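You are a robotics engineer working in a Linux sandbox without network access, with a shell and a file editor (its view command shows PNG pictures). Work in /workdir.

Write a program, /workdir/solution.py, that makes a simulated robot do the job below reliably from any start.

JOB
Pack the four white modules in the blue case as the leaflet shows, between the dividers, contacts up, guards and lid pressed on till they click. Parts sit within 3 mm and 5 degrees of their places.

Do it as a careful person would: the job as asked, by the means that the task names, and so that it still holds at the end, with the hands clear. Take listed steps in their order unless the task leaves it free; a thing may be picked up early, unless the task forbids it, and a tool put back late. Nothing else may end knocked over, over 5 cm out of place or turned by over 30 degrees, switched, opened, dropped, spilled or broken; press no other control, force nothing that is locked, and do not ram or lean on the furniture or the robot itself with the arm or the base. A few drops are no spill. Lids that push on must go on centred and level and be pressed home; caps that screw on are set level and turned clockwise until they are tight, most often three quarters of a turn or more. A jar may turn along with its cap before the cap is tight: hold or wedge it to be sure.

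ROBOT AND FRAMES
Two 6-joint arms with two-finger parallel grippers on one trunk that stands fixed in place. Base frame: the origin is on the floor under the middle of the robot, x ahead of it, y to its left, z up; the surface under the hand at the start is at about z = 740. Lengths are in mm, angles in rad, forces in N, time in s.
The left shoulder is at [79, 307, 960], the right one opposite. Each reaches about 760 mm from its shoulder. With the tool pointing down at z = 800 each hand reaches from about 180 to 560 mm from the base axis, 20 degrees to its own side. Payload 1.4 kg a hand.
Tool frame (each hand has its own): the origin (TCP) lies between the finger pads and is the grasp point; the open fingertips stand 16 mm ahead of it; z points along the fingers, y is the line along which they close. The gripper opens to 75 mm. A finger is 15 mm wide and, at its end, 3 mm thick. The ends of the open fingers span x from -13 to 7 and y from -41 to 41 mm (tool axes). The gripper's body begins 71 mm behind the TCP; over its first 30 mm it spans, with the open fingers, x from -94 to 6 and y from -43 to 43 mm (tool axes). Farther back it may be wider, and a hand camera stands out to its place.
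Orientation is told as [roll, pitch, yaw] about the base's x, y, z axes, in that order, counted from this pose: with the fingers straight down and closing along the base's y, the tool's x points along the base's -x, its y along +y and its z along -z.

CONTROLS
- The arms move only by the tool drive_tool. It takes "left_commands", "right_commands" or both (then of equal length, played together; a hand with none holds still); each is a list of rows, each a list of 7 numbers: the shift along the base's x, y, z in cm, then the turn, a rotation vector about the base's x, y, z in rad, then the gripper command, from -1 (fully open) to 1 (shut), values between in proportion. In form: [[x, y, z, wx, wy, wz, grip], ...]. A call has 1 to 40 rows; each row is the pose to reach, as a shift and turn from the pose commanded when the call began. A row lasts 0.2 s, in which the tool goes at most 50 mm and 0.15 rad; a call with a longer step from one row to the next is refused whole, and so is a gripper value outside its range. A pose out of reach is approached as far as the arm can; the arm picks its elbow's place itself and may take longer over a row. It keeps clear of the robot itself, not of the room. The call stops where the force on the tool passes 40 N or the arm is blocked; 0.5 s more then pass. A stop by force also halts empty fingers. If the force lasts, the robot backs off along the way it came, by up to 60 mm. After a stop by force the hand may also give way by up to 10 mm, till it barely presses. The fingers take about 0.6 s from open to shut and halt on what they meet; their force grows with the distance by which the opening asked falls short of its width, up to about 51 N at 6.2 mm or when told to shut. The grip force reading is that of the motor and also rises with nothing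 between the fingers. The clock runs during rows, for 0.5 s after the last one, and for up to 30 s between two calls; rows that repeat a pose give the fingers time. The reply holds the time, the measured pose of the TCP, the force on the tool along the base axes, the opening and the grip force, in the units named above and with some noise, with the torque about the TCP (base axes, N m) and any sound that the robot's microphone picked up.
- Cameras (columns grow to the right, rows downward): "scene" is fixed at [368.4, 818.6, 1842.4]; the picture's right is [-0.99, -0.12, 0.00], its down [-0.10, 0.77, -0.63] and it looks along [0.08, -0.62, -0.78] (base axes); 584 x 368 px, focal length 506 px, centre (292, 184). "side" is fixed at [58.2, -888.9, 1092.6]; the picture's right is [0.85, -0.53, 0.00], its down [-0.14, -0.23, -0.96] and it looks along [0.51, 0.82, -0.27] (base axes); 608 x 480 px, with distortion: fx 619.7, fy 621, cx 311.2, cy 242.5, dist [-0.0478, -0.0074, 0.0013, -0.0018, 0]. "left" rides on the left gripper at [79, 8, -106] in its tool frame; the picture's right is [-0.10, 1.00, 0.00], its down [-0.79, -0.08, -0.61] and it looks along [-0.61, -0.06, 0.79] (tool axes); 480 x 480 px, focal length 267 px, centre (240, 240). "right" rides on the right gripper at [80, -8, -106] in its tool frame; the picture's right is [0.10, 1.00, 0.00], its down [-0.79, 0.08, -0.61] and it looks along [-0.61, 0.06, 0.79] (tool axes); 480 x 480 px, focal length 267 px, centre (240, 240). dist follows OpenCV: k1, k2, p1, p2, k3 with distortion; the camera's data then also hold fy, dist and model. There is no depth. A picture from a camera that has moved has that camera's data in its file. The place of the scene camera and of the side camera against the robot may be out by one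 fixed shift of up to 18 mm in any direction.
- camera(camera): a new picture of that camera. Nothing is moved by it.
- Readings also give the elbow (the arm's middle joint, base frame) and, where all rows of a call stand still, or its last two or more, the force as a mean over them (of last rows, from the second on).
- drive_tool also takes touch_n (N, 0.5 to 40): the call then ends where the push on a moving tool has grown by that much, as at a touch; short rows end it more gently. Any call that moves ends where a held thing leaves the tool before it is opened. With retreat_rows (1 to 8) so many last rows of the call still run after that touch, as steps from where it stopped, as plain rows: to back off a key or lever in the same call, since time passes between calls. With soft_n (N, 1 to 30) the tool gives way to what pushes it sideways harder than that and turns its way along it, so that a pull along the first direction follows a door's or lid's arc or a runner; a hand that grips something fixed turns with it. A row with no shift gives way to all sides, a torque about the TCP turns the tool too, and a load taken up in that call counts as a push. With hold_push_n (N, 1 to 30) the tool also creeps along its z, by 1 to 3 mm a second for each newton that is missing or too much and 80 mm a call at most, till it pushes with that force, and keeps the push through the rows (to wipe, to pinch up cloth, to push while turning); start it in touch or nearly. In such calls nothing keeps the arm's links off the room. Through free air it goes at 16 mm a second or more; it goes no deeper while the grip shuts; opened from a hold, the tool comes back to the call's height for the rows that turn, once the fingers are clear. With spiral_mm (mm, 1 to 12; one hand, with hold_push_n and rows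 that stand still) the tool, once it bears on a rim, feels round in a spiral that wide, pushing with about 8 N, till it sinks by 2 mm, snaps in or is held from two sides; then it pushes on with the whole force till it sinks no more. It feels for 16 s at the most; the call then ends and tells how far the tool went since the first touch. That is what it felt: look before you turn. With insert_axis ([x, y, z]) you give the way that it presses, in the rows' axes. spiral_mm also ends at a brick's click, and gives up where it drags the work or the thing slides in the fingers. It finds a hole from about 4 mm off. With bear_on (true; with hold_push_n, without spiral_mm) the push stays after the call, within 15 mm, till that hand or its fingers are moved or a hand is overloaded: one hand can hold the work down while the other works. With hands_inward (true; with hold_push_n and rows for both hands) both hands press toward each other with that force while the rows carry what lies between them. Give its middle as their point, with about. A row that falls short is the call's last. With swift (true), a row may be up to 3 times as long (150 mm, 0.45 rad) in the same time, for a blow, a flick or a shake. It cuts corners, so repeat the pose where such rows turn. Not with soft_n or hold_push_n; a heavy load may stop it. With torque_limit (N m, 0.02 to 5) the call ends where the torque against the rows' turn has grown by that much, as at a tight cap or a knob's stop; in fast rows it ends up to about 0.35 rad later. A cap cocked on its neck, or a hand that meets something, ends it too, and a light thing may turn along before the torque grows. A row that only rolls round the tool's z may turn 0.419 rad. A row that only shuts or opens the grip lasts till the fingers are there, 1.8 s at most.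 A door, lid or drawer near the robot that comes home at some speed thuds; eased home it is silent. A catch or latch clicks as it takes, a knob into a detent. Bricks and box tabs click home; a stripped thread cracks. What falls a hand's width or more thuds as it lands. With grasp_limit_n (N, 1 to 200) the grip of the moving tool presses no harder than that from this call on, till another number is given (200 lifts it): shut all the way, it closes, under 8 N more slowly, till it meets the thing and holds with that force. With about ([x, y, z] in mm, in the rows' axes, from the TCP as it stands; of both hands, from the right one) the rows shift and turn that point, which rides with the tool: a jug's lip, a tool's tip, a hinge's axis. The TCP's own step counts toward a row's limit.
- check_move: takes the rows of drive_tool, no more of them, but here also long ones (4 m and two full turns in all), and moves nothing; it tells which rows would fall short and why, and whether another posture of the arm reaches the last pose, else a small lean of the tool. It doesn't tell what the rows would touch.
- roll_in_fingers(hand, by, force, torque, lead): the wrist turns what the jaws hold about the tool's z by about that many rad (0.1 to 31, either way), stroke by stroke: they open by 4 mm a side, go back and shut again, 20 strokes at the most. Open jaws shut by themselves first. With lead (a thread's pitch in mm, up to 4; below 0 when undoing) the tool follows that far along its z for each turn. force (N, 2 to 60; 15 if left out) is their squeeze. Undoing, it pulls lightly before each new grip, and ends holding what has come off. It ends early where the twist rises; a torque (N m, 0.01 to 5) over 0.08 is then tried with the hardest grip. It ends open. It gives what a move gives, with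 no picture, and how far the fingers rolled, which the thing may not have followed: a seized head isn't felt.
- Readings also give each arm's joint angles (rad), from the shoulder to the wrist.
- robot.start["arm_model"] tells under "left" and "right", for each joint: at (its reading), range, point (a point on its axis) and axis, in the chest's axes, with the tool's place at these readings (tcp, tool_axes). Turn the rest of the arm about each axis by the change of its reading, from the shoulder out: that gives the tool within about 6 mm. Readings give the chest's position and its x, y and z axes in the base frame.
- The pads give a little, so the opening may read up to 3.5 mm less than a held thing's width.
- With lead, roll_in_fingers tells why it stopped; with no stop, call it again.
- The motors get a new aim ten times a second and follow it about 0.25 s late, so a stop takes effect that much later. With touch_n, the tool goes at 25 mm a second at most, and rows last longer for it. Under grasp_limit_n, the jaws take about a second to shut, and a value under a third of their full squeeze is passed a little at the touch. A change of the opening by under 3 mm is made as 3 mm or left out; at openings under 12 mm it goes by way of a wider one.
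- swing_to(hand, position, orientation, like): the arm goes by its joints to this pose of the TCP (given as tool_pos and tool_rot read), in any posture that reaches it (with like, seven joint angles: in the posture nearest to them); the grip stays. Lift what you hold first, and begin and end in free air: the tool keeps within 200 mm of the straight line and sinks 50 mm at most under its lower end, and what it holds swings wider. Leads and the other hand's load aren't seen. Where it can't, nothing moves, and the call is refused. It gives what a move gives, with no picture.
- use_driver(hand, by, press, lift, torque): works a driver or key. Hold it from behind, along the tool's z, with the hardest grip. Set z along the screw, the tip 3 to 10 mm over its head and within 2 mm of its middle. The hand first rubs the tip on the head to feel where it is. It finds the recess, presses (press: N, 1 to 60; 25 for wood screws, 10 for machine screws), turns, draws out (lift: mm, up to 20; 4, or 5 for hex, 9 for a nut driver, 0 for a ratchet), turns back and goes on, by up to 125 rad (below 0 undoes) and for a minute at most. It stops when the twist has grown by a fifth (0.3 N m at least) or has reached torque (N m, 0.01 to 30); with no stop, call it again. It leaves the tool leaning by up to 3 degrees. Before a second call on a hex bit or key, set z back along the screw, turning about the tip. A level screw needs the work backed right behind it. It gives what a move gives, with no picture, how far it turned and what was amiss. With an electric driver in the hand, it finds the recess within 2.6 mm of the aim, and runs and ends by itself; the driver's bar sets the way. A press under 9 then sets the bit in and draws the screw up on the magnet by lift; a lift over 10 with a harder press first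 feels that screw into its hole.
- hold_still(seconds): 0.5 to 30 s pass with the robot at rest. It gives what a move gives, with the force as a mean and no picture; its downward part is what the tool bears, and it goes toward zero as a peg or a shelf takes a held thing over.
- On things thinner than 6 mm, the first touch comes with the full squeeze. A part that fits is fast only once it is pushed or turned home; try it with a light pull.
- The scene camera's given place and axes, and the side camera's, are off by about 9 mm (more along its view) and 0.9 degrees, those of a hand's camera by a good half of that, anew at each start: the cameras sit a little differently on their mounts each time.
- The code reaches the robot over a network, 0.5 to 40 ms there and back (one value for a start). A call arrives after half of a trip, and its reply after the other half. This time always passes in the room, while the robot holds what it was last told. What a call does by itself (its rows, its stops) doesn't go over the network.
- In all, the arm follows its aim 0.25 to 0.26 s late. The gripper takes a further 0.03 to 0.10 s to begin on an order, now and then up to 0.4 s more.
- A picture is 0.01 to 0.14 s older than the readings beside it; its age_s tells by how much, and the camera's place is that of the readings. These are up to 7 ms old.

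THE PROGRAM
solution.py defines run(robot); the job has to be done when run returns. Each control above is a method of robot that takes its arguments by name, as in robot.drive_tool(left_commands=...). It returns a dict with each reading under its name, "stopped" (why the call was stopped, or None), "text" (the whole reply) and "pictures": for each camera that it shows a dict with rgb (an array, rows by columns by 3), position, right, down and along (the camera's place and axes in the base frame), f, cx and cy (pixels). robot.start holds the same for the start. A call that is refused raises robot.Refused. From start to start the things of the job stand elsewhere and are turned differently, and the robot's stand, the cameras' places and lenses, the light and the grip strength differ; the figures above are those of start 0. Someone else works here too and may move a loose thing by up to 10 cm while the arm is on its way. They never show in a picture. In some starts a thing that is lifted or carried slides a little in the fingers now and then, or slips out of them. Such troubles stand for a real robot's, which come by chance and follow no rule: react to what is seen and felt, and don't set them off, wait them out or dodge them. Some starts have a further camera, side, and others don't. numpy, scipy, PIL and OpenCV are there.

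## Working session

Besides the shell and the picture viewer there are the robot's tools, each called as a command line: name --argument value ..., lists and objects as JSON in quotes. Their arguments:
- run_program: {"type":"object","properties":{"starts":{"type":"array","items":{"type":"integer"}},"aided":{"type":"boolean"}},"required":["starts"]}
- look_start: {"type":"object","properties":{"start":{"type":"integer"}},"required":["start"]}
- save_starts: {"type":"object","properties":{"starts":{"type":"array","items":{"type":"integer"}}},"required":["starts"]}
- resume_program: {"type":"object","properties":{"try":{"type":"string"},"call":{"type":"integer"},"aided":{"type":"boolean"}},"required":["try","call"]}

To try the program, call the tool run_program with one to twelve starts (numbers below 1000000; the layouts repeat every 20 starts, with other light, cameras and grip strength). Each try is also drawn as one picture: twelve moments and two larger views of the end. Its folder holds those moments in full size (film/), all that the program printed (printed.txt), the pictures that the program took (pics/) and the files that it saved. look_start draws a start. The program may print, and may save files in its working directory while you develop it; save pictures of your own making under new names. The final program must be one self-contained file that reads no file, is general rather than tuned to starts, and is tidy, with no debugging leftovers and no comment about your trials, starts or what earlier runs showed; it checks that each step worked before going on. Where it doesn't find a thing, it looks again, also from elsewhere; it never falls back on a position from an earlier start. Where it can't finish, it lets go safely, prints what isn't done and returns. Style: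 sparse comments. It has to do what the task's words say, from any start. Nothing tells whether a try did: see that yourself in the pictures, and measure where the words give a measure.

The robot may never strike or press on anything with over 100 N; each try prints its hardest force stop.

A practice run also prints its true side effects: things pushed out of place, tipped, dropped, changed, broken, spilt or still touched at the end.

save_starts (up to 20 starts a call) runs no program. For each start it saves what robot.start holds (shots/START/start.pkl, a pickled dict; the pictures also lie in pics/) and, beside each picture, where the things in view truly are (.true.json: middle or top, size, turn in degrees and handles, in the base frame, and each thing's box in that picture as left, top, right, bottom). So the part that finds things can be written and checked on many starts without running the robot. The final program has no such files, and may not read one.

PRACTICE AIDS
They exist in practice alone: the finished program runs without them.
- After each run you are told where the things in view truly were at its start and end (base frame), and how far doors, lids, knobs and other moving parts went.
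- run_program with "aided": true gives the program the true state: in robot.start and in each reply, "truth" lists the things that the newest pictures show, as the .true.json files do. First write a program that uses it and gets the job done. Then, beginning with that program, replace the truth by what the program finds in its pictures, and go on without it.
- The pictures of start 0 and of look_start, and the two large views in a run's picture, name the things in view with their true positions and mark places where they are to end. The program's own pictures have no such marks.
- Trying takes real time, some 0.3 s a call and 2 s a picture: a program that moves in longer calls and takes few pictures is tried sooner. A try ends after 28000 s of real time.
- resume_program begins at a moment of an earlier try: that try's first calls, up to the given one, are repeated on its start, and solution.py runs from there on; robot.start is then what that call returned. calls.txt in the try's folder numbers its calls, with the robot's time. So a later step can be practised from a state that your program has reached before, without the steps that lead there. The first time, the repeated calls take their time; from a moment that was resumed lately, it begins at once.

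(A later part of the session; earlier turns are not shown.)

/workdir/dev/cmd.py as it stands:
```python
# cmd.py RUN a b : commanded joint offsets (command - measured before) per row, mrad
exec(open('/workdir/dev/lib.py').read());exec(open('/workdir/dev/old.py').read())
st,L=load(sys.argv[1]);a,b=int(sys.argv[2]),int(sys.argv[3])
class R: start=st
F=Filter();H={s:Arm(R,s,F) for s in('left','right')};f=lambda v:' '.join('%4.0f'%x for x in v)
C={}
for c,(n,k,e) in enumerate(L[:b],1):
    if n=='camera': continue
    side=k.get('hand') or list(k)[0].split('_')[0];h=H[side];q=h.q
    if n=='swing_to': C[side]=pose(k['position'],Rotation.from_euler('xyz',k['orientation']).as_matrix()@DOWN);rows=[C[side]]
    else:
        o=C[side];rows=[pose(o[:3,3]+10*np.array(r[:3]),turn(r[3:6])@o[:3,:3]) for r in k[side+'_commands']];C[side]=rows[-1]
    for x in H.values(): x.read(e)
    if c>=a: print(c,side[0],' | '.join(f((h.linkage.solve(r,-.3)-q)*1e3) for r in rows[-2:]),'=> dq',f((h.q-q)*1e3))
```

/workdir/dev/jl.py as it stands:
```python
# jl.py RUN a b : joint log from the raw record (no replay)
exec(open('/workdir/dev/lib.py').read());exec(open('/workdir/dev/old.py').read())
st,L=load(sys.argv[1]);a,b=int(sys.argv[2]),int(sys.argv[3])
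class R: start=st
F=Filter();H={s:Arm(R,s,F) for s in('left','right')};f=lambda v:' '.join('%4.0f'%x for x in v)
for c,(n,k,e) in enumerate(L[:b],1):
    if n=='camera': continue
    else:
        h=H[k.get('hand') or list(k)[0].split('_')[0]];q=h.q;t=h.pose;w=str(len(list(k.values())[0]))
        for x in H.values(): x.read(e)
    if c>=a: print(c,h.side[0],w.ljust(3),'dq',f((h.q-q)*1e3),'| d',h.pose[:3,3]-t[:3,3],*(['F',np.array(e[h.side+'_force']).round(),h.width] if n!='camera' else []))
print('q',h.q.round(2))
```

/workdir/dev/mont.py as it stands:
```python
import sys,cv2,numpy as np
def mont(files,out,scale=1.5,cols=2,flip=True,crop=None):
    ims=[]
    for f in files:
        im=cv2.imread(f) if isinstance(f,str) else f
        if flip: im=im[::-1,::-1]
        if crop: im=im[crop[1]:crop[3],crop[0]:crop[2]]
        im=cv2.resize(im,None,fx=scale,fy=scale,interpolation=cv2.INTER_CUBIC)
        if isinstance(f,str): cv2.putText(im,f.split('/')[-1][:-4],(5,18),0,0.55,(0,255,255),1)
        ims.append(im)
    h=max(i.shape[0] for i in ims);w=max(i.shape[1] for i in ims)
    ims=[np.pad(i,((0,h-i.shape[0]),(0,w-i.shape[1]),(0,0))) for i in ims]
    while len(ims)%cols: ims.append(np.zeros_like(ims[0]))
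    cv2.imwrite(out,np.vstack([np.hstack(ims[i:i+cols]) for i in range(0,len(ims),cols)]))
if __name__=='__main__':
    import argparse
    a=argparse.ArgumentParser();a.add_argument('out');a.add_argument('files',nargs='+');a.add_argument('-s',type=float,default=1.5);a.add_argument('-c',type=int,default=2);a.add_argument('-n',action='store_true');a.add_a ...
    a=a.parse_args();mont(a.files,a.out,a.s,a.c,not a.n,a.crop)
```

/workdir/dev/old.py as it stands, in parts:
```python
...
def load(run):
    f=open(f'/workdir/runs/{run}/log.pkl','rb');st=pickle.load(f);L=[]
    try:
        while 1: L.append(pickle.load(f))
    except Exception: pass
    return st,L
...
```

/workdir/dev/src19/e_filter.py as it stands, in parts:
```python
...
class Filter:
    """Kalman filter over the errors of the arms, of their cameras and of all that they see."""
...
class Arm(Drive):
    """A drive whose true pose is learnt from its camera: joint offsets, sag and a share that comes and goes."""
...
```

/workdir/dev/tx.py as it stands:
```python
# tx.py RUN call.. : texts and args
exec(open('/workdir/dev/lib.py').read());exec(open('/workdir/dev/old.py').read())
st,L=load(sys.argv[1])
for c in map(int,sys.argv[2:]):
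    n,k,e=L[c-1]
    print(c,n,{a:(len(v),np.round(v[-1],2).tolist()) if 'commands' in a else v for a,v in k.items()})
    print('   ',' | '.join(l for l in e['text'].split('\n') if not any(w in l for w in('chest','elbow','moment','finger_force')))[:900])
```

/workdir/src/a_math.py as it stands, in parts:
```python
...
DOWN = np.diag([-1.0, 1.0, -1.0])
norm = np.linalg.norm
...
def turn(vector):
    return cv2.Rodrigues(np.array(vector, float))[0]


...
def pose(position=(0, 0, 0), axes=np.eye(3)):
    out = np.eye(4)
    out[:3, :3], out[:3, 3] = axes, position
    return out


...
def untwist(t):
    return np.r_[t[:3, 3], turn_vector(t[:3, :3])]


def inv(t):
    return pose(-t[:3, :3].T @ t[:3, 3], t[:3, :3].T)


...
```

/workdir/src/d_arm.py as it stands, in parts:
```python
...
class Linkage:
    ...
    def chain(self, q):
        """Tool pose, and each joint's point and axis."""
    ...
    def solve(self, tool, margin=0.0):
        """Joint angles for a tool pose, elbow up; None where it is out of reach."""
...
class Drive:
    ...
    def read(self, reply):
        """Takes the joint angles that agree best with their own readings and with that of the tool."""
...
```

run_program --starts '[60,65,76,79,62,63,78,61]' --aided true

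```text
start 60: the program ran to its end; ended at 143 s after 82 calls; force stops 0; side effects: none; picture: runs/022_start60/film.png
truly, at the start (base frame, mm): transit case middle [572.0, -127.0, 764.0], turned -23.0 degrees; long divider middle [595.0, 180.0, 771.0], turned -90.0 degrees; long divider middle [640.0, 180.0, 771.0], turned -90.0 degrees; cross divider middle [550.0, 180.0, 771.0], turned -90.0 degrees; white module middle [418.0, -283.0, 772.0], turned 10.0 degrees; white module middle [461.0, -351.0, 772.0], turned -2.0 degrees; white module middle [453.0, -411.0, 772.0], turned -12.0 degrees; white module middle [453.0, -525.0, 772.0], turned 14.0 degrees; contact guard middle [510.0, 27.0, 746.0], turned 35.0 degrees; contact guard middle [407.0, 44.0, 746.0], turned 127.0 degrees; contact guard middle [370.0, 199.0, 746.0], turned -29.0 degrees; contact guard middle [401.0, 320.0, 746.0], turned 12.0 degrees; case lid middle [612.0, -422.0, 773.0], turned -97.0 degrees
truly, at the end (base frame, mm): transit case middle [572.0, -127.0, 764.0], turned -23.0 degrees; long divider middle [404.0, 447.0, 741.0], turned -94.0 degrees; long divider middle [396.0, 445.0, 766.0], turned -89.0 degrees; cross divider middle [550.0, 180.0, 771.0], turned -90.0 degrees; white module middle [418.0, -283.0, 772.0], turned 10.0 degrees; white module middle [461.0, -351.0, 772.0], turned -2.0 degrees; white module middle [453.0, -411.0, 772.0], turned -12.0 degrees; white module middle [453.0, -525.0, 772.0], turned 14.0 degrees; contact guard middle [510.0, 27.0, 746.0], turned 35.0 degrees; contact guard middle [407.0, 44.0, 746.0], turned 127.0 degrees; contact guard middle [370.0, 199.0, 746.0], turned -29.0 degrees; contact guard middle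 [403.0, 305.0, 746.0], turned 3.0 degrees; case lid middle [612.0, -422.0, 773.0], turned -97.0 degrees

start 65: the program ran to its end; ended at 258 s after 135 calls; force stops 0; side effects: none; picture: runs/022_start65/film.png
truly, at the start (base frame, mm): transit case middle [573.0, -143.0, 764.0], turned 50.0 degrees; long divider middle [595.0, 130.0, 771.0], turned -90.0 degrees; long divider middle [640.0, 130.0, 771.0], turned -90.0 degrees; cross divider middle [550.0, 130.0, 771.0], turned -90.0 degrees; white module middle [392.0, -251.0, 772.0], turned 9.0 degrees; white module middle [441.0, -363.0, 772.0], turned -22.0 degrees; white module middle [465.0, -458.0, 772.0], turned 17.0 degrees; white module middle [494.0, -569.0, 772.0], turned 11.0 degrees; contact guard middle [361.0, -108.0, 746.0], turned -1.0 degrees; contact guard middle [536.0, 31.0, 746.0], turned -8.0 degrees; contact guard middle [363.0, 141.0, 746.0], turned 21.0 degrees; contact guard middle [445.0, 167.0, 746.0], turned -46.0 degrees; case lid middle [604.0, -395.0, 773.0], turned -91.0 degrees
truly, at the end (base frame, mm): transit case middle [573.0, -143.0, 764.0], turned 50.0 degrees; long divider middle [399.0, 432.0, 741.0], turned -95.0 degrees; long divider middle [641.0, 129.0, 771.0], turned -90.0 degrees; cross divider middle [550.0, 130.0, 771.0], turned -90.0 degrees; white module middle [392.0, -251.0, 772.0], turned 9.0 degrees; white module middle [441.0, -363.0, 772.0], turned -22.0 degrees; white module middle [465.0, -458.0, 772.0], turned 17.0 degrees; white module middle [494.0, -569.0, 772.0], turned 11.0 degrees; contact guard middle [361.0, -108.0, 746.0], turned -1.0 degrees; contact guard middle [536.0, 31.0, 746.0], turned -8.0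 degrees; contact guard middle [363.0, 141.0, 746.0], turned 21.0 degrees; contact guard middle [445.0, 167.0, 746.0], turned -46.0 degrees; case lid middle [604.0, -395.0, 773.0], turned -91.0 degrees
gain
    self.survey()
    ~~~~~~~~~~~^^
  File "solution.py", line 1267, in survey
    raise Lost(f'a {self.missing()[0].shape.name} cannot be found')
<run_path>.Lost: a long divider cannot be found

start 76: the program ran to its end; ended at 271 s after 147 calls; force stops 0; side effects: none; picture: runs/022_start76/film.png
truly, at the start (base frame, mm): transit case middle [532.0, -99.0, 764.0], turned -90.0 degrees; long divider middle [595.0, 180.0, 771.0], turned -90.0 degrees; long divider middle [640.0, 180.0, 771.0], turned -90.0 degrees; cross divider middle [550.0, 180.0, 771.0], turned -90.0 degrees; white module middle [543.0, -248.0, 772.0], turned 3.0 degrees; white module middle [429.0, -293.0, 772.0], turned -8.0 degrees; white module middle [460.0, -396.0, 772.0], turned -6.0 degrees; white module middle [429.0, -485.0, 772.0], turned 124.0 degrees; contact guard middle [387.0, -2.0, 746.0], turned -29.0 degrees; contact guard middle [356.0, 134.0, 746.0], turned -38.0 degrees; contact guard middle [347.0, 209.0, 746.0], turned -2.0 degrees; contact guard middle [461.0, 195.0, 746.0], turned 35.0 degrees; case lid middle [700.0, -373.0, 773.0], turned -94.0 degrees
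truly, at the end (base frame, mm): transit case middle [532.0, -99.0, 764.0], turned -90.0 degrees; long divider middle [399.0, 440.0, 741.0], turned -87.0 degrees; long divider middle [640.0, 180.0, 771.0], turned -90.0 degrees; cross divider middle [550.0, 180.0, 771.0], turned -90.0 degrees; white module middle [543.0, -248.0, 772.0], turned 3.0 degrees; white module middle [429.0, -293.0, 772.0], turned -8.0 degrees; white module middle [460.0, -396.0, 772.0], turned -6.0 degrees; white module middle [429.0, -485.0, 772.0], turned 124.0 degrees; contact guard middle [387.0, -2.0, 746.0], turned -29.0 degrees; contact guard middle [356.0, 134.0, 746.0], turned -38.0 degrees; contact guard middle [347.0, 209.0, 746.0], turned -2.0 degrees; contact guard middle [461.0, 195.0, 746.0], turned 35.0 degrees; case lid middle [700.0, -373.0, 773.0], turned -94.0 degrees
gain
    self.survey()
    ~~~~~~~~~~~^^
  File "solution.py", line 1267, in survey
    raise Lost(f'a {self.missing()[0].shape.name} cannot be found')
<run_path>.Lost: a long divider cannot be found

start 79: the program ran to its end; ended at 247 s after 133 calls; force stops 0; side effects: none; picture: runs/022_start79/film.png
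truly, at the start (base frame, mm): transit case middle [540.0, -85.0, 764.0], turned -83.0 degrees; long divider middle [595.0, 180.0, 771.0], turned -90.0 degrees; long divider middle [640.0, 180.0, 771.0], turned -90.0 degrees; cross divider middle [550.0, 180.0, 771.0], turned -90.0 degrees; white module middle [420.0, -258.0, 772.0], turned -33.0 degrees; white module middle [497.0, -340.0, 772.0], turned -1.0 degrees; white module middle [479.0, -414.0, 772.0], turned -10.0 degrees; white module middle [529.0, -493.0, 772.0], turned 14.0 degrees; contact guard middle [385.0, -18.0, 746.0], turned 11.0 degrees; contact guard middle [412.0, 93.0, 746.0], turned 15.0 degrees; contact guard middle [407.0, 230.0, 746.0], turned 7.0 degrees; contact guard middle [461.0, 299.0, 746.0], turned 8.0 degrees; case lid middle [673.0, -381.0, 773.0], turned -80.0 degrees
truly, at the end (base frame, mm): transit case middle [540.0, -85.0, 764.0], turned -83.0 degrees; long divider middle [375.0, 434.0, 741.0], turned -89.0 degrees; long divider middle [680.0, 179.0, 746.0], turned -89.0 degrees; cross divider middle [550.0, 180.0, 771.0], turned -90.0 degrees; white module middle [420.0, -258.0, 772.0], turned -33.0 degrees; white module middle [497.0, -340.0, 772.0], turned -1.0 degrees; white module middle [479.0, -414.0, 772.0], turned -10.0 degrees; white module middle [529.0, -493.0, 772.0], turned 14.0 degrees; contact guard middle [385.0, -18.0, 746.0], turned 11.0 degrees; contact guard middle [412.0, 93.0, 746.0], turned 15.0 degrees; contact guard middle [407.0, 230.0, 746.0], turned 7.0 degrees; contact guard middle [461.0, 299.0, 746.0], turned 8.0 degrees; case lid middle [673.0, -381.0, 773.0], turned -80.0 degrees
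gain
    self.survey()
    ~~~~~~~~~~~^^
  File "solution.py", line 1267, in survey
    raise Lost(f'a {self.missing()[0].shape.name} cannot be found')
<run_path>.Lost: a long divider cannot be found

start 62: the program ran to its end; ended at 212 s after 109 calls; force stops 0; side effects: none; picture: runs/022_start62/film.png
truly, at the start (base frame, mm): transit case middle [594.0, -58.0, 764.0], turned -102.0 degrees; long divider middle [595.0, 230.0, 771.0], turned -90.0 degrees; long divider middle [640.0, 230.0, 771.0], turned -90.0 degrees; cross divider middle [550.0, 230.0, 771.0], turned -90.0 degrees; white module middle [392.0, -204.0, 772.0], turned 10.0 degrees; white module middle [483.0, -273.0, 772.0], turned 7.0 degrees; white module middle [483.0, -360.0, 772.0], turned -168.0 degrees; white module middle [373.0, -436.0, 772.0], turned -1.0 degrees; contact guard middle [466.0, 48.0, 746.0], turned 1.0 degrees; contact guard middle [368.0, 85.0, 746.0], turned 7.0 degrees; contact guard middle [431.0, 217.0, 746.0], turned -20.0 degrees; contact guard middle [419.0, 302.0, 746.0], turned 19.0 degrees; case lid middle [625.0, -330.0, 773.0], turned -92.0 degrees
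truly, at the end (base frame, mm): transit case middle [594.0, -58.0, 764.0], turned -102.0 degrees; long divider middle [611.0, 206.0, 760.0], turned -90.0 degrees; long divider middle [640.0, 230.0, 771.0], turned -90.0 degrees; cross divider middle [549.0, 229.0, 771.0], turned -90.0 degrees; white module middle [392.0, -204.0, 772.0], turned 10.0 degrees; white module middle [483.0, -273.0, 772.0], turned 7.0 degrees; white module middle [483.0, -360.0, 772.0], turned -168.0 degrees; white module middle [373.0, -436.0, 772.0], turned -1.0 degrees; contact guard middle [466.0, 48.0, 746.0], turned 1.0 degrees; contact guard middle [368.0, 85.0, 746.0], turned 7.0 degrees; contact guard middle [431.0, 217.0, 746.0], turned -20.0 degrees; contact guard middle [419.0, 302.0, 746.0], turned 19.0 degrees; case lid middle [625.0, -330.0, 773.0], turned -92.0 degrees
gain
    self.survey()
    ~~~~~~~~~~~^^
  File "solution.py", line 1267, in survey
    raise Lost(f'a {self.missing()[0].shape.name} cannot be found')
<run_path>.Lost: a long divider cannot be found

start 63: the program ran to its end; ended at 157 s after 81 calls; force stops 0; side effects: none; picture: runs/022_start63/film.png
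truly, at the start (base frame, mm): transit case middle [505.0, -176.0, 764.0], turned 91.0 degrees; long divider middle [545.0, 130.0, 771.0], turned -90.0 degrees; long divider middle [590.0, 130.0, 771.0], turned -90.0 degrees; cross divider middle [500.0, 130.0, 771.0], turned -90.0 degrees; white module middle [368.0, -222.0, 772.0], turned 9.0 degrees; white module middle [336.0, -285.0, 772.0], turned -2.0 degrees; white module middle [368.0, -369.0, 772.0], turned 14.0 degrees; white module middle [352.0, -542.0, 772.0], turned 8.0 degrees; contact guard middle [380.0, 12.0, 746.0], turned 135.0 degrees; contact guard middle [351.0, 114.0, 746.0], turned 8.0 degrees; contact guard middle [435.0, 167.0, 746.0], turned 160.0 degrees; contact guard middle [508.0, 287.0, 746.0], turned 35.0 degrees; case lid middle [573.0, -468.0, 773.0], turned -106.0 degrees
truly, at the end (base frame, mm): transit case middle [505.0, -176.0, 764.0], turned 91.0 degrees; long divider middle [431.0, 419.0, 741.0], turned -92.0 degrees; long divider middle [404.0, 428.0, 744.0], turned -93.0 degrees; cross divider middle [500.0, 130.0, 771.0], turned -90.0 degrees; white module middle [368.0, -222.0, 772.0], turned 9.0 degrees; white module middle [336.0, -285.0, 772.0], turned -2.0 degrees; white module middle [368.0, -369.0, 772.0], turned 14.0 degrees; white module middle [352.0, -542.0, 772.0], turned 8.0 degrees; contact guard middle [380.0, 12.0, 746.0], turned 135.0 degrees; contact guard middle [351.0, 114.0, 746.0], turned 8.0 degrees; contact guard middle [435.0, 167.0, 746.0], turned 160.0 degrees; contact guard middle [508.0, 287.0, 746.0], turned 35.0 degrees; case lid middle [573.0, -468.0, 773.0], turned -106.0 degrees

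start 78: the program ran to its end; ended at 289 s after 149 calls; force stops 0; side effects: none; picture: runs/022_start78/film.png
truly, at the start (base frame, mm): transit case middle [581.0, -82.0, 764.0], turned -161.0 degrees; long divider middle [595.0, 180.0, 771.0], turned -90.0 degrees; long divider middle [640.0, 180.0, 771.0], turned -90.0 degrees; cross divider middle [550.0, 180.0, 771.0], turned -90.0 degrees; white module middle [387.0, -217.0, 772.0], turned -2.0 degrees; white module middle [385.0, -335.0, 772.0], turned -35.0 degrees; white module middle [433.0, -415.0, 772.0], turned -7.0 degrees; white module middle [393.0, -494.0, 772.0], turned -24.0 degrees; contact guard middle [399.0, -44.0, 746.0], turned -34.0 degrees; contact guard middle [381.0, 33.0, 746.0], turned 26.0 degrees; contact guard middle [387.0, 149.0, 746.0], turned -4.0 degrees; contact guard middle [462.0, 285.0, 746.0], turned 168.0 degrees; case lid middle [624.0, -341.0, 773.0], turned -97.0 degrees
truly, at the end (base frame, mm): transit case middle [581.0, -82.0, 764.0], turned -161.0 degrees; long divider middle [393.0, 436.0, 741.0], turned -88.0 degrees; long divider middle [640.0, 180.0, 771.0], turned -90.0 degrees; cross divider middle [550.0, 180.0, 771.0], turned -90.0 degrees; white module middle [387.0, -217.0, 772.0], turned -2.0 degrees; white module middle [385.0, -335.0, 772.0], turned -35.0 degrees; white module middle [433.0, -415.0, 772.0], turned -7.0 degrees; white module middle [393.0, -494.0, 772.0], turned -24.0 degrees; contact guard middle [399.0, -44.0, 746.0], turned -34.0 degrees; contact guard middle [381.0, 33.0, 746.0], turned 26.0 degrees; contact guard middle [387.0, 149.0, 746.0], turned -4.0 degrees; contact guard middle [462.0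, 285.0, 746.0], turned 168.0 degrees; case lid middle [624.0, -341.0, 773.0], turned -97.0 degrees
gain
    self.survey()
    ~~~~~~~~~~~^^
  File "solution.py", line 1267, in survey
    raise Lost(f'a {self.missing()[0].shape.name} cannot be found')
<run_path>.Lost: a long divider cannot be found

start 61: the program ran to its end; ended at 281 s after 147 calls; force stops 0; side effects: none; picture: runs/022_start61/film.png
truly, at the start (base frame, mm): transit case middle [585.0, -105.0, 764.0], turned -152.0 degrees; long divider middle [595.0, 180.0, 771.0], turned -90.0 degrees; long divider middle [640.0, 180.0, 771.0], turned -90.0 degrees; cross divider middle [550.0, 180.0, 771.0], turned -90.0 degrees; white module middle [389.0, -211.0, 772.0], turned 7.0 degrees; white module middle [439.0, -289.0, 772.0], turned 3.0 degrees; white module middle [417.0, -394.0, 772.0], turned -6.0 degrees; white module middle [445.0, -466.0, 772.0], turned 26.0 degrees; contact guard middle [384.0, -20.0, 746.0], turned -27.0 degrees; contact guard middle [373.0, 119.0, 746.0], turned -115.0 degrees; contact guard middle [454.0, 205.0, 746.0], turned 10.0 degrees; contact guard middle [355.0, 236.0, 746.0], turned -11.0 degrees; case lid middle [602.0, -377.0, 773.0], turned -93.0 degrees
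truly, at the end (base frame, mm): transit case middle [585.0, -105.0, 764.0], turned -152.0 degrees; long divider middle [412.0, 426.0, 741.0], turned -92.0 degrees; long divider middle [610.0, 169.0, 763.0], turned -92.0 degrees; cross divider middle [550.0, 180.0, 771.0], turned -90.0 degrees; white module middle [389.0, -211.0, 772.0], turned 7.0 degrees; white module middle [439.0, -289.0, 772.0], turned 3.0 degrees; white module middle [417.0, -394.0, 772.0], turned -6.0 degrees; white module middle [445.0, -466.0, 772.0], turned 26.0 degrees; contact guard middle [384.0, -20.0, 746.0], turned -27.0 degrees; contact guard middle [373.0, 119.0, 746.0], turned -115.0 degrees; contact guard middle [454.0, 205.0, 746.0], turned 10.0 degrees; contact guard middle [355.0, 236.0, 746.0], turned -11.0 degrees; case lid middle [602.0, -377.0, 773.0], turned -93.0 degrees
gain
    self.survey()
    ~~~~~~~~~~~^^
  File "solution.py", line 1267, in survey
    raise Lost(f'a {self.missing()[0].shape.name} cannot be found')
<run_path>.Lost: a long divider cannot be found
```

```bash
cd /workdir; for s in 60 65 76 79 62 78 61; do echo == $s; grep -E "PACK|pick error|bear|STOPPED|DROP |width" runs/022_start$s/notes.txt | cut -c1-130; done
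```

```text
== 60
20 PACK left [592.7  172.02 748.06] -4
28 pick error [-0.57 -0.11  1.72 -0.    0.   -0.  ]
32 bear [ 1.79 -0.02  5.  ] [ 0.89 -1.98  5.68] [-0.90 -0.30 -3.20] 2.70
33 bear [ 1.79 -0.02  5.  ] [24.49 -6.12 28.18] [-0.80 -1.00 -1.50] 2.70
38 DROP True [ 0.56 -0.13 -2.94  0.   -0.01 -0.  ]
48 PACK left [637.91 170.05 748.33] -14
60 pick error [ 0.19 -1.02  3.45 -0.01 -0.    0.  ]
64 bear [ 2.74 -0.06  4.67] [40.26 -7.62 59.75] [5.30 -0.70 -0.80] 2.60
68 DROP False [-0.61  0.    3.78  0.   -0.    0.  ]
== 65
22 PACK left [596.83 129.64 748.25] -6
28 pick error [-1.43  1.25  3.1  -0.01  0.   -0.01]
32 bear [1.8 0.  3.5] [ 1.25 -2.92  6.47] [0.10 -0.40 -2.40] 2.60
33 bear [1.8 0.  3.5] [-0.03 -0.5   3.47] [-3.10 0.90 -2.40] 2.60
34 bear [1.8 0.  3.5] [ 0.11 -1.9   4.73] [-3.70 -0.20 -3.20] 2.60
35 bear [1.8 0.  3.5] [16.84 -3.43 16.94] [0.30 -1.60 -2.30] 2.60
40 DROP True [ 1.31 -0.27 -2.74 -0.   -0.01  0.  ]
50 PACK left [641.33 127.99 748.8 ] -16
56 pick error [ 0.39  0.   -0.49  0.   -0.    0.  ]
60 bear [ 1.92 -0.    3.33] [0.88 0.45 2.28] [-1.00 1.10 -3.20] 4.40
61 STOPPED stopped in row 4 (left hand): the arm was blocked; the commanded pose is now the measured one
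65 PACK left [643.34 130.54 769.64] -2
== 76
20 PACK left [591.66 178.3  747.98] -4
36 pick error [ 0.49 -1.29  2.39  0.    0.    0.  ]
40 bear [ 0.72 -0.02  2.25] [ 1.76 -0.38  1.61] [-0.10 0.40 -2.30] 2.80
41 bear [ 1.44 -0.03  2.25] [ 1.32 -0.66  5.1 ] [-1.90 0.50 -2.30] 2.90
42 bear [ 1.44 -0.03  2.25] [-0.29  0.04  0.65] [-1.20 0.20 -3.10] 2.90
43 bear [ 2.01 -0.04  2.25] [22.1  -2.85 17.46] [5.60 -0.40 -0.90] 2.80
48 DROP True [-0.98 -0.19 -4.09 -0.    0.   -0.  ]
58 PACK left [641.91 170.13 748.45] -16
66 pick error [ 0.35  2.83  3.44 -0.01 -0.    0.  ]
70 bear [ 1.69 -0.04  2.92] [2.29 0.27 1.72] [-0.70 -0.10 -4.30] 5.90
71 bear [ 3.38 -0.08  2.92] [1.33 0.02 0.33] [-7.60 2.10 -5.40] 5.90
72 bear [ 4.73 -0.11  2.92] [0.48 0.18 0.44] [-8.40 0.60 -4.30] 5.90
73 STOPPED stopped in row 4 (left hand): the arm was blocked; the commanded pose is now the measured one
77 PACK left [650.29 169.81 752.21] -2
== 79
20 PACK left [606.9  170.92 748.42] -8
29 pick error [-0.22 -1.67 -0.29  0.    0.01 -0.  ]
33 bear [ 1.92 -0.05  3.23] [ 1.8  -1.06  2.11] [8.90 -1.40 -5.20] 3.10
34 bear [ 3.84 -0.11  3.23] [36.64 -2.89 41.89] [5.80 -0.70 -0.40] 2.70
39 DROP True [ 0.52 -0.09  0.36  0.   -0.01 -0.  ]
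49 PACK left [654.78 168.03 748.89] -18
60 pick error [-0.73  5.73  4.58 -0.03 -0.    0.  ]
64 bear [ 1.29 -0.04  2.25] [2.43 0.07 1.64] [2.20 -1.50 -6.90] 5.80
65 STOPPED stopped in row 4 (left hand): the held thing left the tool; the commanded pose is now the measured one
== 62
20 PACK left [602.3  225.65 748.11] -6
30 pick error [-0.67  1.05  4.36  0.   -0.   -0.  ]
34 bear [ 2.01 -0.01  3.62] [1.47 0.89 1.54] [5.20 -0.80 -5.10] 2.90
35 STOPPED stopped in row 4 (left hand): the arm was blocked; the commanded pose is now the measured one
39 PACK left [603.57 228.1  784.77] 0
== 78
26 PACK left [599.87 168.56 747.98] -6
40 pick error [-0.65  0.91  3.8  -0.01  0.   -0.  ]
44 bear [ 1.54 -0.03  3.1 ] [ 0.79 -0.73  7.45] [0.60 0.00 -2.70] 2.90
45 bear [ 1.54 -0.03  3.1 ] [ 0.46 -0.53  1.61] [-1.40 -0.60 -3.00] 2.90
46 bear [ 3.08 -0.06  3.1 ] [ 1.35 -0.74  4.35] [0.00 0.10 -3.20] 2.90
47 bear [ 3.08 -0.06  3.1 ] [23.7  -2.28 14.1 ] [0.70 -0.60 -1.90] 2.90
52 DROP True [ 0.35 -0.01 -1.21  0.   -0.   -0.01]
62 PACK left [644.65 166.89 748.63] -16
69 pick error [-0.18 -0.4   0.36  0.    0.    0.  ]
73 bear [ 2.18 -0.05  3.77] [1.44 0.52 1.4 ] [4.90 -0.50 -4.10] 5.20
74 bear [ 4.37 -0.1   3.77] [2.17 0.34 0.78] [-2.00 0.10 -5.50] 5.20
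75 STOPPED stopped in row 4 (left hand): the arm was blocked; the commanded pose is now the measured one
79 PACK left [653.24 169.85 753.92] -2
== 61
24 PACK left [597.76 189.77 748.1 ] -4
30 pick error [ 0.14 -0.03  0.33  0.    0.    0.  ]
34 bear [0.92 0.02 2.55] [ 0.69 -0.03  2.35] [0.30 -0.10 -2.20] 2.80
35 bear [1.85 0.03 2.55] [ 0.81 -0.13  3.11] [1.80 -0.30 -2.60] 2.80
36 bear [1.85 0.03 2.55] [ 0.05 -0.18  0.24] [-2.60 0.40 -3.40] 2.80
37 bear [2.59 0.04 2.55] [ 0.2  -0.23  0.87] [0.20 0.00 -2.70] 2.80
38 bear [3.39 0.06 2.55] [1.25 0.3  4.59] [-4.70 0.00 -2.70] 3.20
39 bear [3.39 0.06 2.55] [ 0.19 -0.02  0.48] [0.70 0.00 -3.20] 3.20
41 bear [0.92 0.02 3.57] [ 0.86 -1.95  5.2 ] [5.30 0.10 -1.80] 2.80
42 bear [0.92 0.02 3.57] [10.91 -3.62 12.24] [0.30 -0.40 -2.10] 2.80
47 DROP True [ 0.49 -0.09 -0.81  0.01 -0.01 -0.  ]
57 PACK left [639.32 192.33 748.56] -14
68 pick error [ 0.41 -0.3   2.21 -0.01  0.    0.  ]
72 bear [2.07 0.03 3.55] [1.32 1.01 2.55] [7.10 -2.70 -4.00] 4.80
73 STOPPED stopped in row 4 (left hand): the arm was blocked; the commanded pose is now the measured one
77 PACK left [655.98 189.86 791.21] -2
```

```bash
cd /workdir; for a in "65 60 61" "76 70 73" "79 64 65" "62 34 35" "78 73 75" "61 72 73" "60 64 64" "79 33 34"; do set -- $a; echo == $1; python3 dev/cmd.py 022_start$1 $2 $3 | cut -c1-150;  python3 dev/tx.py 022_start$1 $3 | cut -c1-420; done; python3 dev/jl.py 022_start76 73 73;python3 dev/jl.py 022_start62 35 35
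```

```text
== 65
60 l   -8  -51  -31  -79  -22   22 |   -8  -51  -31  -79  -22   22 => dq   -2   -2   -6    4   -3    2
61 l  -12  -55  -37 -124   -1   30 |  -12  -55  -37 -124   -1   30 => dq    0    2   -2    5    2   -2
61 drive_tool {'left_commands': (4, [1.36, 0.46, 1.17, 0.0, -0.06, 0.02, 1.0])}
    time_s: 114.3 | left_tool_pos: [636.5, 135.3, 800.6] | left_tool_rot: [-0.255, 0.166, 1.562] | left_force: [0.6, 0.8, 1.4] | left_gripper_width: 4.4 | left_joint angles: [0.175, 1.258, 0.0, 0.625, 0.979, 1.456, 1.775] | right_tool_pos: [258.3, -499.1, 962.8] | right_tool_rot: [0.021, -0.056, -0.138] | right_force: [0.8, -0.6, 0.0] | right_gripper_width: 75.1 | right_joint angles: [-0.728, 0.14, 0.0, 1.735, 1.232,
== 76
70 l   -6  -45  -28  -78   -4   21 |   -6  -45  -28  -78   -4   21 => dq   -4    4  -11    2   -2    2
71 l   -8  -49  -34 -120    1   28 |   -8  -49  -34 -120    1   28 => dq   -0    7  -15    5    2    0
72 l  -10  -52  -38 -154    5   34 |  -10  -52  -38 -154    5   34 => dq   -0    0   -2   -0    0   -0
73 l  -12  -55  -43 -190   10   40 |  -12  -55  -43 -190   10   40 => dq    1   -7    7   14   -2   -2
73 drive_tool {'left_commands': (4, [0.97, 0.1, 0.92, -0.01, -0.05, 0.01, 1.0])}
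    time_s: 127.1 | left_tool_pos: [638.7, 179.2, 792.0] | left_tool_rot: [-0.256, -0.028, 1.599] | left_force: [-1.7, -0.1, 1.0] | left_gripper_width: 5.5 | left_joint angles: [0.152, 1.264, 0.0, 0.604, 1.026, 1.644, 1.738] | right_tool_pos: [263.1, -508.2, 965.5] | right_tool_rot: [-0.049, -0.084, -0.117] | right_force: [0.3, -0.3, -0.3] | right_gripper_width: 75.0 | right_joint angles: [-0.717, 0.119, 0.0, 1.747, 
== 79
64 l  -10  -56  -28  -53  -29   16 |  -10  -56  -28  -53  -29   16 => dq   -1   35  -74   35   -4    3
65 l  -12  -59  -31  -84  -26   21 |  -12  -59  -31  -84  -26   21 => dq   -7  -49  -67  -57  -12   11
65 drive_tool {'left_commands': (4, [0.97, 0.1, 0.75, -0.01, -0.04, 0.01, 1.0])}
    time_s: 117.8 | left_tool_pos: [680.5, 187.2, 853.4] | left_tool_rot: [-0.43, 0.222, 1.496] | left_force: [-2.1, 0.2, 0.0] | left_gripper_width: 0.0 | left_joint angles: [0.058, 1.36, 0.0, 0.281, 1.065, 1.363, 1.648] | right_tool_pos: [344.1, -507.6, 1031.7] | right_tool_rot: [0.01, -0.433, -0.246] | right_force: [-0.4, 0.7, 0.2] | right_gripper_width: 75.1 | right_joint angles: [-0.672, 0.108, 0.0, 1.515, 1.124,
== 62
34 l   -9  -67  -33  -77  -24   17 |   -9  -67  -33  -77  -24   17 => dq   -2   -6    5   -9   -2    2
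35 l  -10  -72  -41 -129  -22   26 |  -10  -72  -41 -129  -22   26 => dq   -2   -8   -9   26   -9   -2
35 drive_tool {'left_commands': (4, [1.62, 0.15, 1.1, -0.01, -0.07, 0.01, 1.0])}
    time_s: 71.7 | left_tool_pos: [591.9, 231.4, 799.6] | left_tool_rot: [-0.084, 0.021, 1.562] | left_force: [-0.4, 0.0, -1.1] | left_gripper_width: 2.9 | left_joint angles: [0.04, 1.157, 0.0, 0.764, 1.136, 1.553, 1.604] | right_tool_pos: [264.5, -498.8, 963.3] | right_tool_rot: [0.014, -0.064, -0.089] | right_force: [0.7, 0.0, -0.1] | right_gripper_width: 74.9 | right_joint angles: [-0.71, 0.143, 0.0, 1.728, 1.225,
== 78
73 l   -9  -52  -24  -85  -28   23 |   -9  -52  -24  -85  -28   23 => dq   -3   -0   -5   -2   -0    1
74 l  -11  -57  -31 -138  -21   32 |  -11  -57  -31 -138  -21   32 => dq   -1    7  -14    3    0    2
75 l  -14  -61  -37 -180   -6   40 |  -14  -61  -37 -180   -6   40 => dq    1   -4   12    2   -2    0
75 drive_tool {'left_commands': (4, [1.26, 0.35, 0.91, 0.0, -0.05, 0.02, 1.0])}
    time_s: 140.4 | left_tool_pos: [636.2, 181.8, 793.8] | left_tool_rot: [-0.258, 0.124, 1.477] | left_force: [-2.8, 0.6, 1.6] | left_gripper_width: 4.9 | left_joint angles: [0.094, 1.267, 0.0, 0.623, 0.993, 1.45, 1.602] | right_tool_pos: [354.0, -498.8, 1036.7] | right_tool_rot: [-0.072, -0.452, -0.096] | right_force: [-0.5, 0.3, 0.3] | right_gripper_width: 75.1 | right_joint angles: [-0.611, 0.084, 0.0, 1.529, 1.0
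== 61
72 l   -9  -54  -56  -79  -10   12 |   -9  -54  -56  -79  -10   12 => dq   -2   -3   -2   -2   -1    1
73 l  -12  -59  -63 -130   -3   31 |  -12  -59  -63 -130   -3   31 => dq    1   -6  -30   60   -9   -1
73 drive_tool {'left_commands': (4, [1.53, 0.29, 1.42, -0.01, -0.07, 0.03, 1.0])}
    time_s: 133.2 | left_tool_pos: [631.9, 180.6, 809.7] | left_tool_rot: [-0.222, 0.049, 1.569] | left_force: [-2.4, -0.2, -0.3] | left_gripper_width: 2.8 | left_joint angles: [0.126, 1.255, 0.0, 0.555, 1.105, 1.55, 1.702] | right_tool_pos: [335.0, -499.9, 1031.7] | right_tool_rot: [0.014, -0.41, -0.204] | right_force: [-0.2, -0.2, 0.4] | right_gripper_width: 75.2 | right_joint angles: [-0.668, 0.089, 0.0, 1.529, 1.
== 60
64 l   -9  -91  -48 -120  -21   26 |   -9  -91  -48 -120  -21   26 => dq   -2  -73  -18 -124  -14   15
64 drive_tool {'left_commands': (4, [3.93, -0.25, 7.77, -0.06, -0.21, 0.02, 1.0])}
    time_s: 112.0 | left_tool_pos: [680.6, 175.9, 863.7] | left_tool_rot: [-0.433, 0.094, 1.635] | left_force: [5.3, -0.7, -0.8] | left_gripper_width: 2.6 | left_joint angles: [0.129, 1.248, 0.0, 0.431, 1.021, 1.567, 1.785] | right_tool_pos: [268.3, -505.4, 963.2] | right_tool_rot: [-0.03, -0.089, -0.138] | right_force: [-0.2, 1.0, 0.6] | right_gripper_width: 75.0 | right_joint angles: [-0.71, 0.133, 0.0, 1.738, 1.17
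== 79
33 l  -11  -56  -48  -52  -31   19 |  -11  -56  -48  -52  -31   19 => dq   -2    8  -22    9   -5    3
34 l  -14  -60  -54 -100  -27   27 |  -14  -60  -54 -100  -27   27 => dq  -10  -43  -39  -93  -20   18
34 drive_tool {'left_commands': (4, [1.49, 0.08, 0.96, -0.01, -0.06, 0.01, 1.0])}
    time_s: 70.7 | left_tool_pos: [635.7, 183.0, 840.0] | left_tool_rot: [-0.237, 0.127, 1.573] | left_force: [5.8, -0.7, -0.4] | left_gripper_width: 2.7 | left_joint angles: [0.098, 1.236, 0.0, 0.499, 1.157, 1.471, 1.7] | right_tool_pos: [343.1, -506.7, 1031.3] | right_tool_rot: [0.012, -0.429, -0.246] | right_force: [-0.3, 0.7, 0.4] | right_gripper_width: 75.1 | right_joint angles: [-0.67, 0.106, 0.0, 1.518, 1.126,
73 l 4   dq    1   -7    7   14   -2   -2 | d [-3.5  0.5  0.8] F [-2. -0.  1.] 5.5
q [0.1 1.3 0.6 1.  1.6 1.7]
35 l 4   dq   -2   -8   -9   26   -9   -2 | d [-2.2 -0.5  6.2] F [-0.  0. -1.] 2.9
q [0.  1.2 0.8 1.1 1.6 1.6]
```

```bash
cd /workdir; cat > dev/bl.py <<'E'
exec(open('/workdir/dev/lib.py').read());exec(open('/workdir/dev/old.py').read())
rows=[]
for run in sys.argv[1:]:
    st,L=load(run)
    class R: start=st
    F=Filter();H={s:Arm(R,s,F) for s in('left','right')};C={}
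    for c,(n,k,e) in enumerate(L,1):
        if n=='camera': continue
        side=k.get('hand') or list(k)[0].split('_')[0];h=H[side];q=h.q;t0=h.linkage.chain(q)[0]
        if n=='swing_to': C[side]=pose(k['position'],Rotation.from_euler('xyz',k['orientation']).as_matrix()@DOWN)
        else: o=C[side];r=k[side+'_commands'][-1];C[side]=pose(o[:3,3]+10*np.array(r[:3]),turn(r[3:6])@o[:3,:3])
        for x in H.values(): x.read(e)
        if n=='swing_to': continue
        t=h.linkage.chain(h.q)[0];bl='blocked' in (e['stopped'] or '')
        if e['stopped'] and not bl: continue
        tt=t0 if bl else t;qq=q if bl else h.q
        cmd=h.linkage.solve(C[side],-.45);d=untwist(inv(tt)@C[side])
        rows.append((bl,run,c,norm(d[:3]),norm(d[3:]),(cmd-qq) if cmd is not None else np.zeros(6),norm(r[:3])*10,len(k[side+'_commands'])))
f=lambda r:print(r[0],r[1],r[2],'pos %.0f rot %.3f'%r[3:5],(r[5]*1e3).round(),'step %.0f n %d'%r[6:])
for r in rows:
    if r[0]: f(r)
ok=[r for r in rows if not r[0]]
for key in(lambda r:-r[3],lambda r:-r[4]):
    print();[f(r) for r in sorted(ok,key=key)[:7]]
E
python3 dev/bl.py $(ls runs | grep -E '^(019|021|022)')
```

```text
True 019_start51 628 pos 118 rot 0.229 [ -0. 197.  90. -67. -62.   3.] step 19 n 4
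True 022_start61 73 pos 87 rot 0.255 [ -12.  -59.  -63. -130.   -3.   31.] step 21 n 4
True 022_start62 35 pos 79 rot 0.245 [ -10.  -72.  -41. -129.  -22.   26.] step 20 n 4
True 022_start65 61 pos 73 rot 0.216 [ -12.  -55.  -37. -124.   -1.   30.] step 19 n 4
True 022_start76 73 pos 92 rot 0.296 [ -12.  -55.  -43. -190.   10.   40.] step 13 n 4
True 022_start78 75 pos 88 rot 0.278 [ -14.  -61.  -37. -180.   -6.   40.] step 16 n 4

False 019_start40 422 pos 437 rot 1.648 [1082.  280. -721.  399.   43. -571.] step 39 n 5
False 019_start52 56 pos 389 rot 0.706 [-1013.  -332.   642.  -312.   -11.  -308.] step 35 n 5
False 019_start49 534 pos 269 rot 1.588 [ 716.  -39.   68.  -30.   21. -871.] step 43 n 5
False 022_start78 76 pos 116 rot 0.310 [ -19.  -40. -193.  -75.  -24.   39.] step 36 n 5
False 019_start40 594 pos 106 rot 0.197 [ -2. 179.  85. -81. -71.  -2.] step 17 n 4
False 022_start76 74 pos 102 rot 0.299 [ -13.  -41. -127. -122.   11.   43.] step 15 n 6
False 019_start40 564 pos 100 rot 0.182 [ -1. 165.  89. -83. -66.  -2.] step 19 n 4

False 019_start40 422 pos 437 rot 1.648 [1082.  280. -721.  399.   43. -571.] step 39 n 5
False 019_start49 534 pos 269 rot 1.588 [ 716.  -39.   68.  -30.   21. -871.] step 43 n 5
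False 019_start52 56 pos 389 rot 0.706 [-1013.  -332.   642.  -312.   -11.  -308.] step 35 n 5
False 022_start78 76 pos 116 rot 0.310 [ -19.  -40. -193.  -75.  -24.   39.] step 36 n 5
False 022_start76 74 pos 102 rot 0.299 [ -13.  -41. -127. -122.   11.   43.] step 15 n 6
False 022_start61 74 pos 99 rot 0.295 [0. 0. 0. 0. 0. 0.] step 50 n 6
False 022_start62 36 pos 94 rot 0.283 [  -9.  -51. -126. -105.  -15.   25.] step 50 n 5
```

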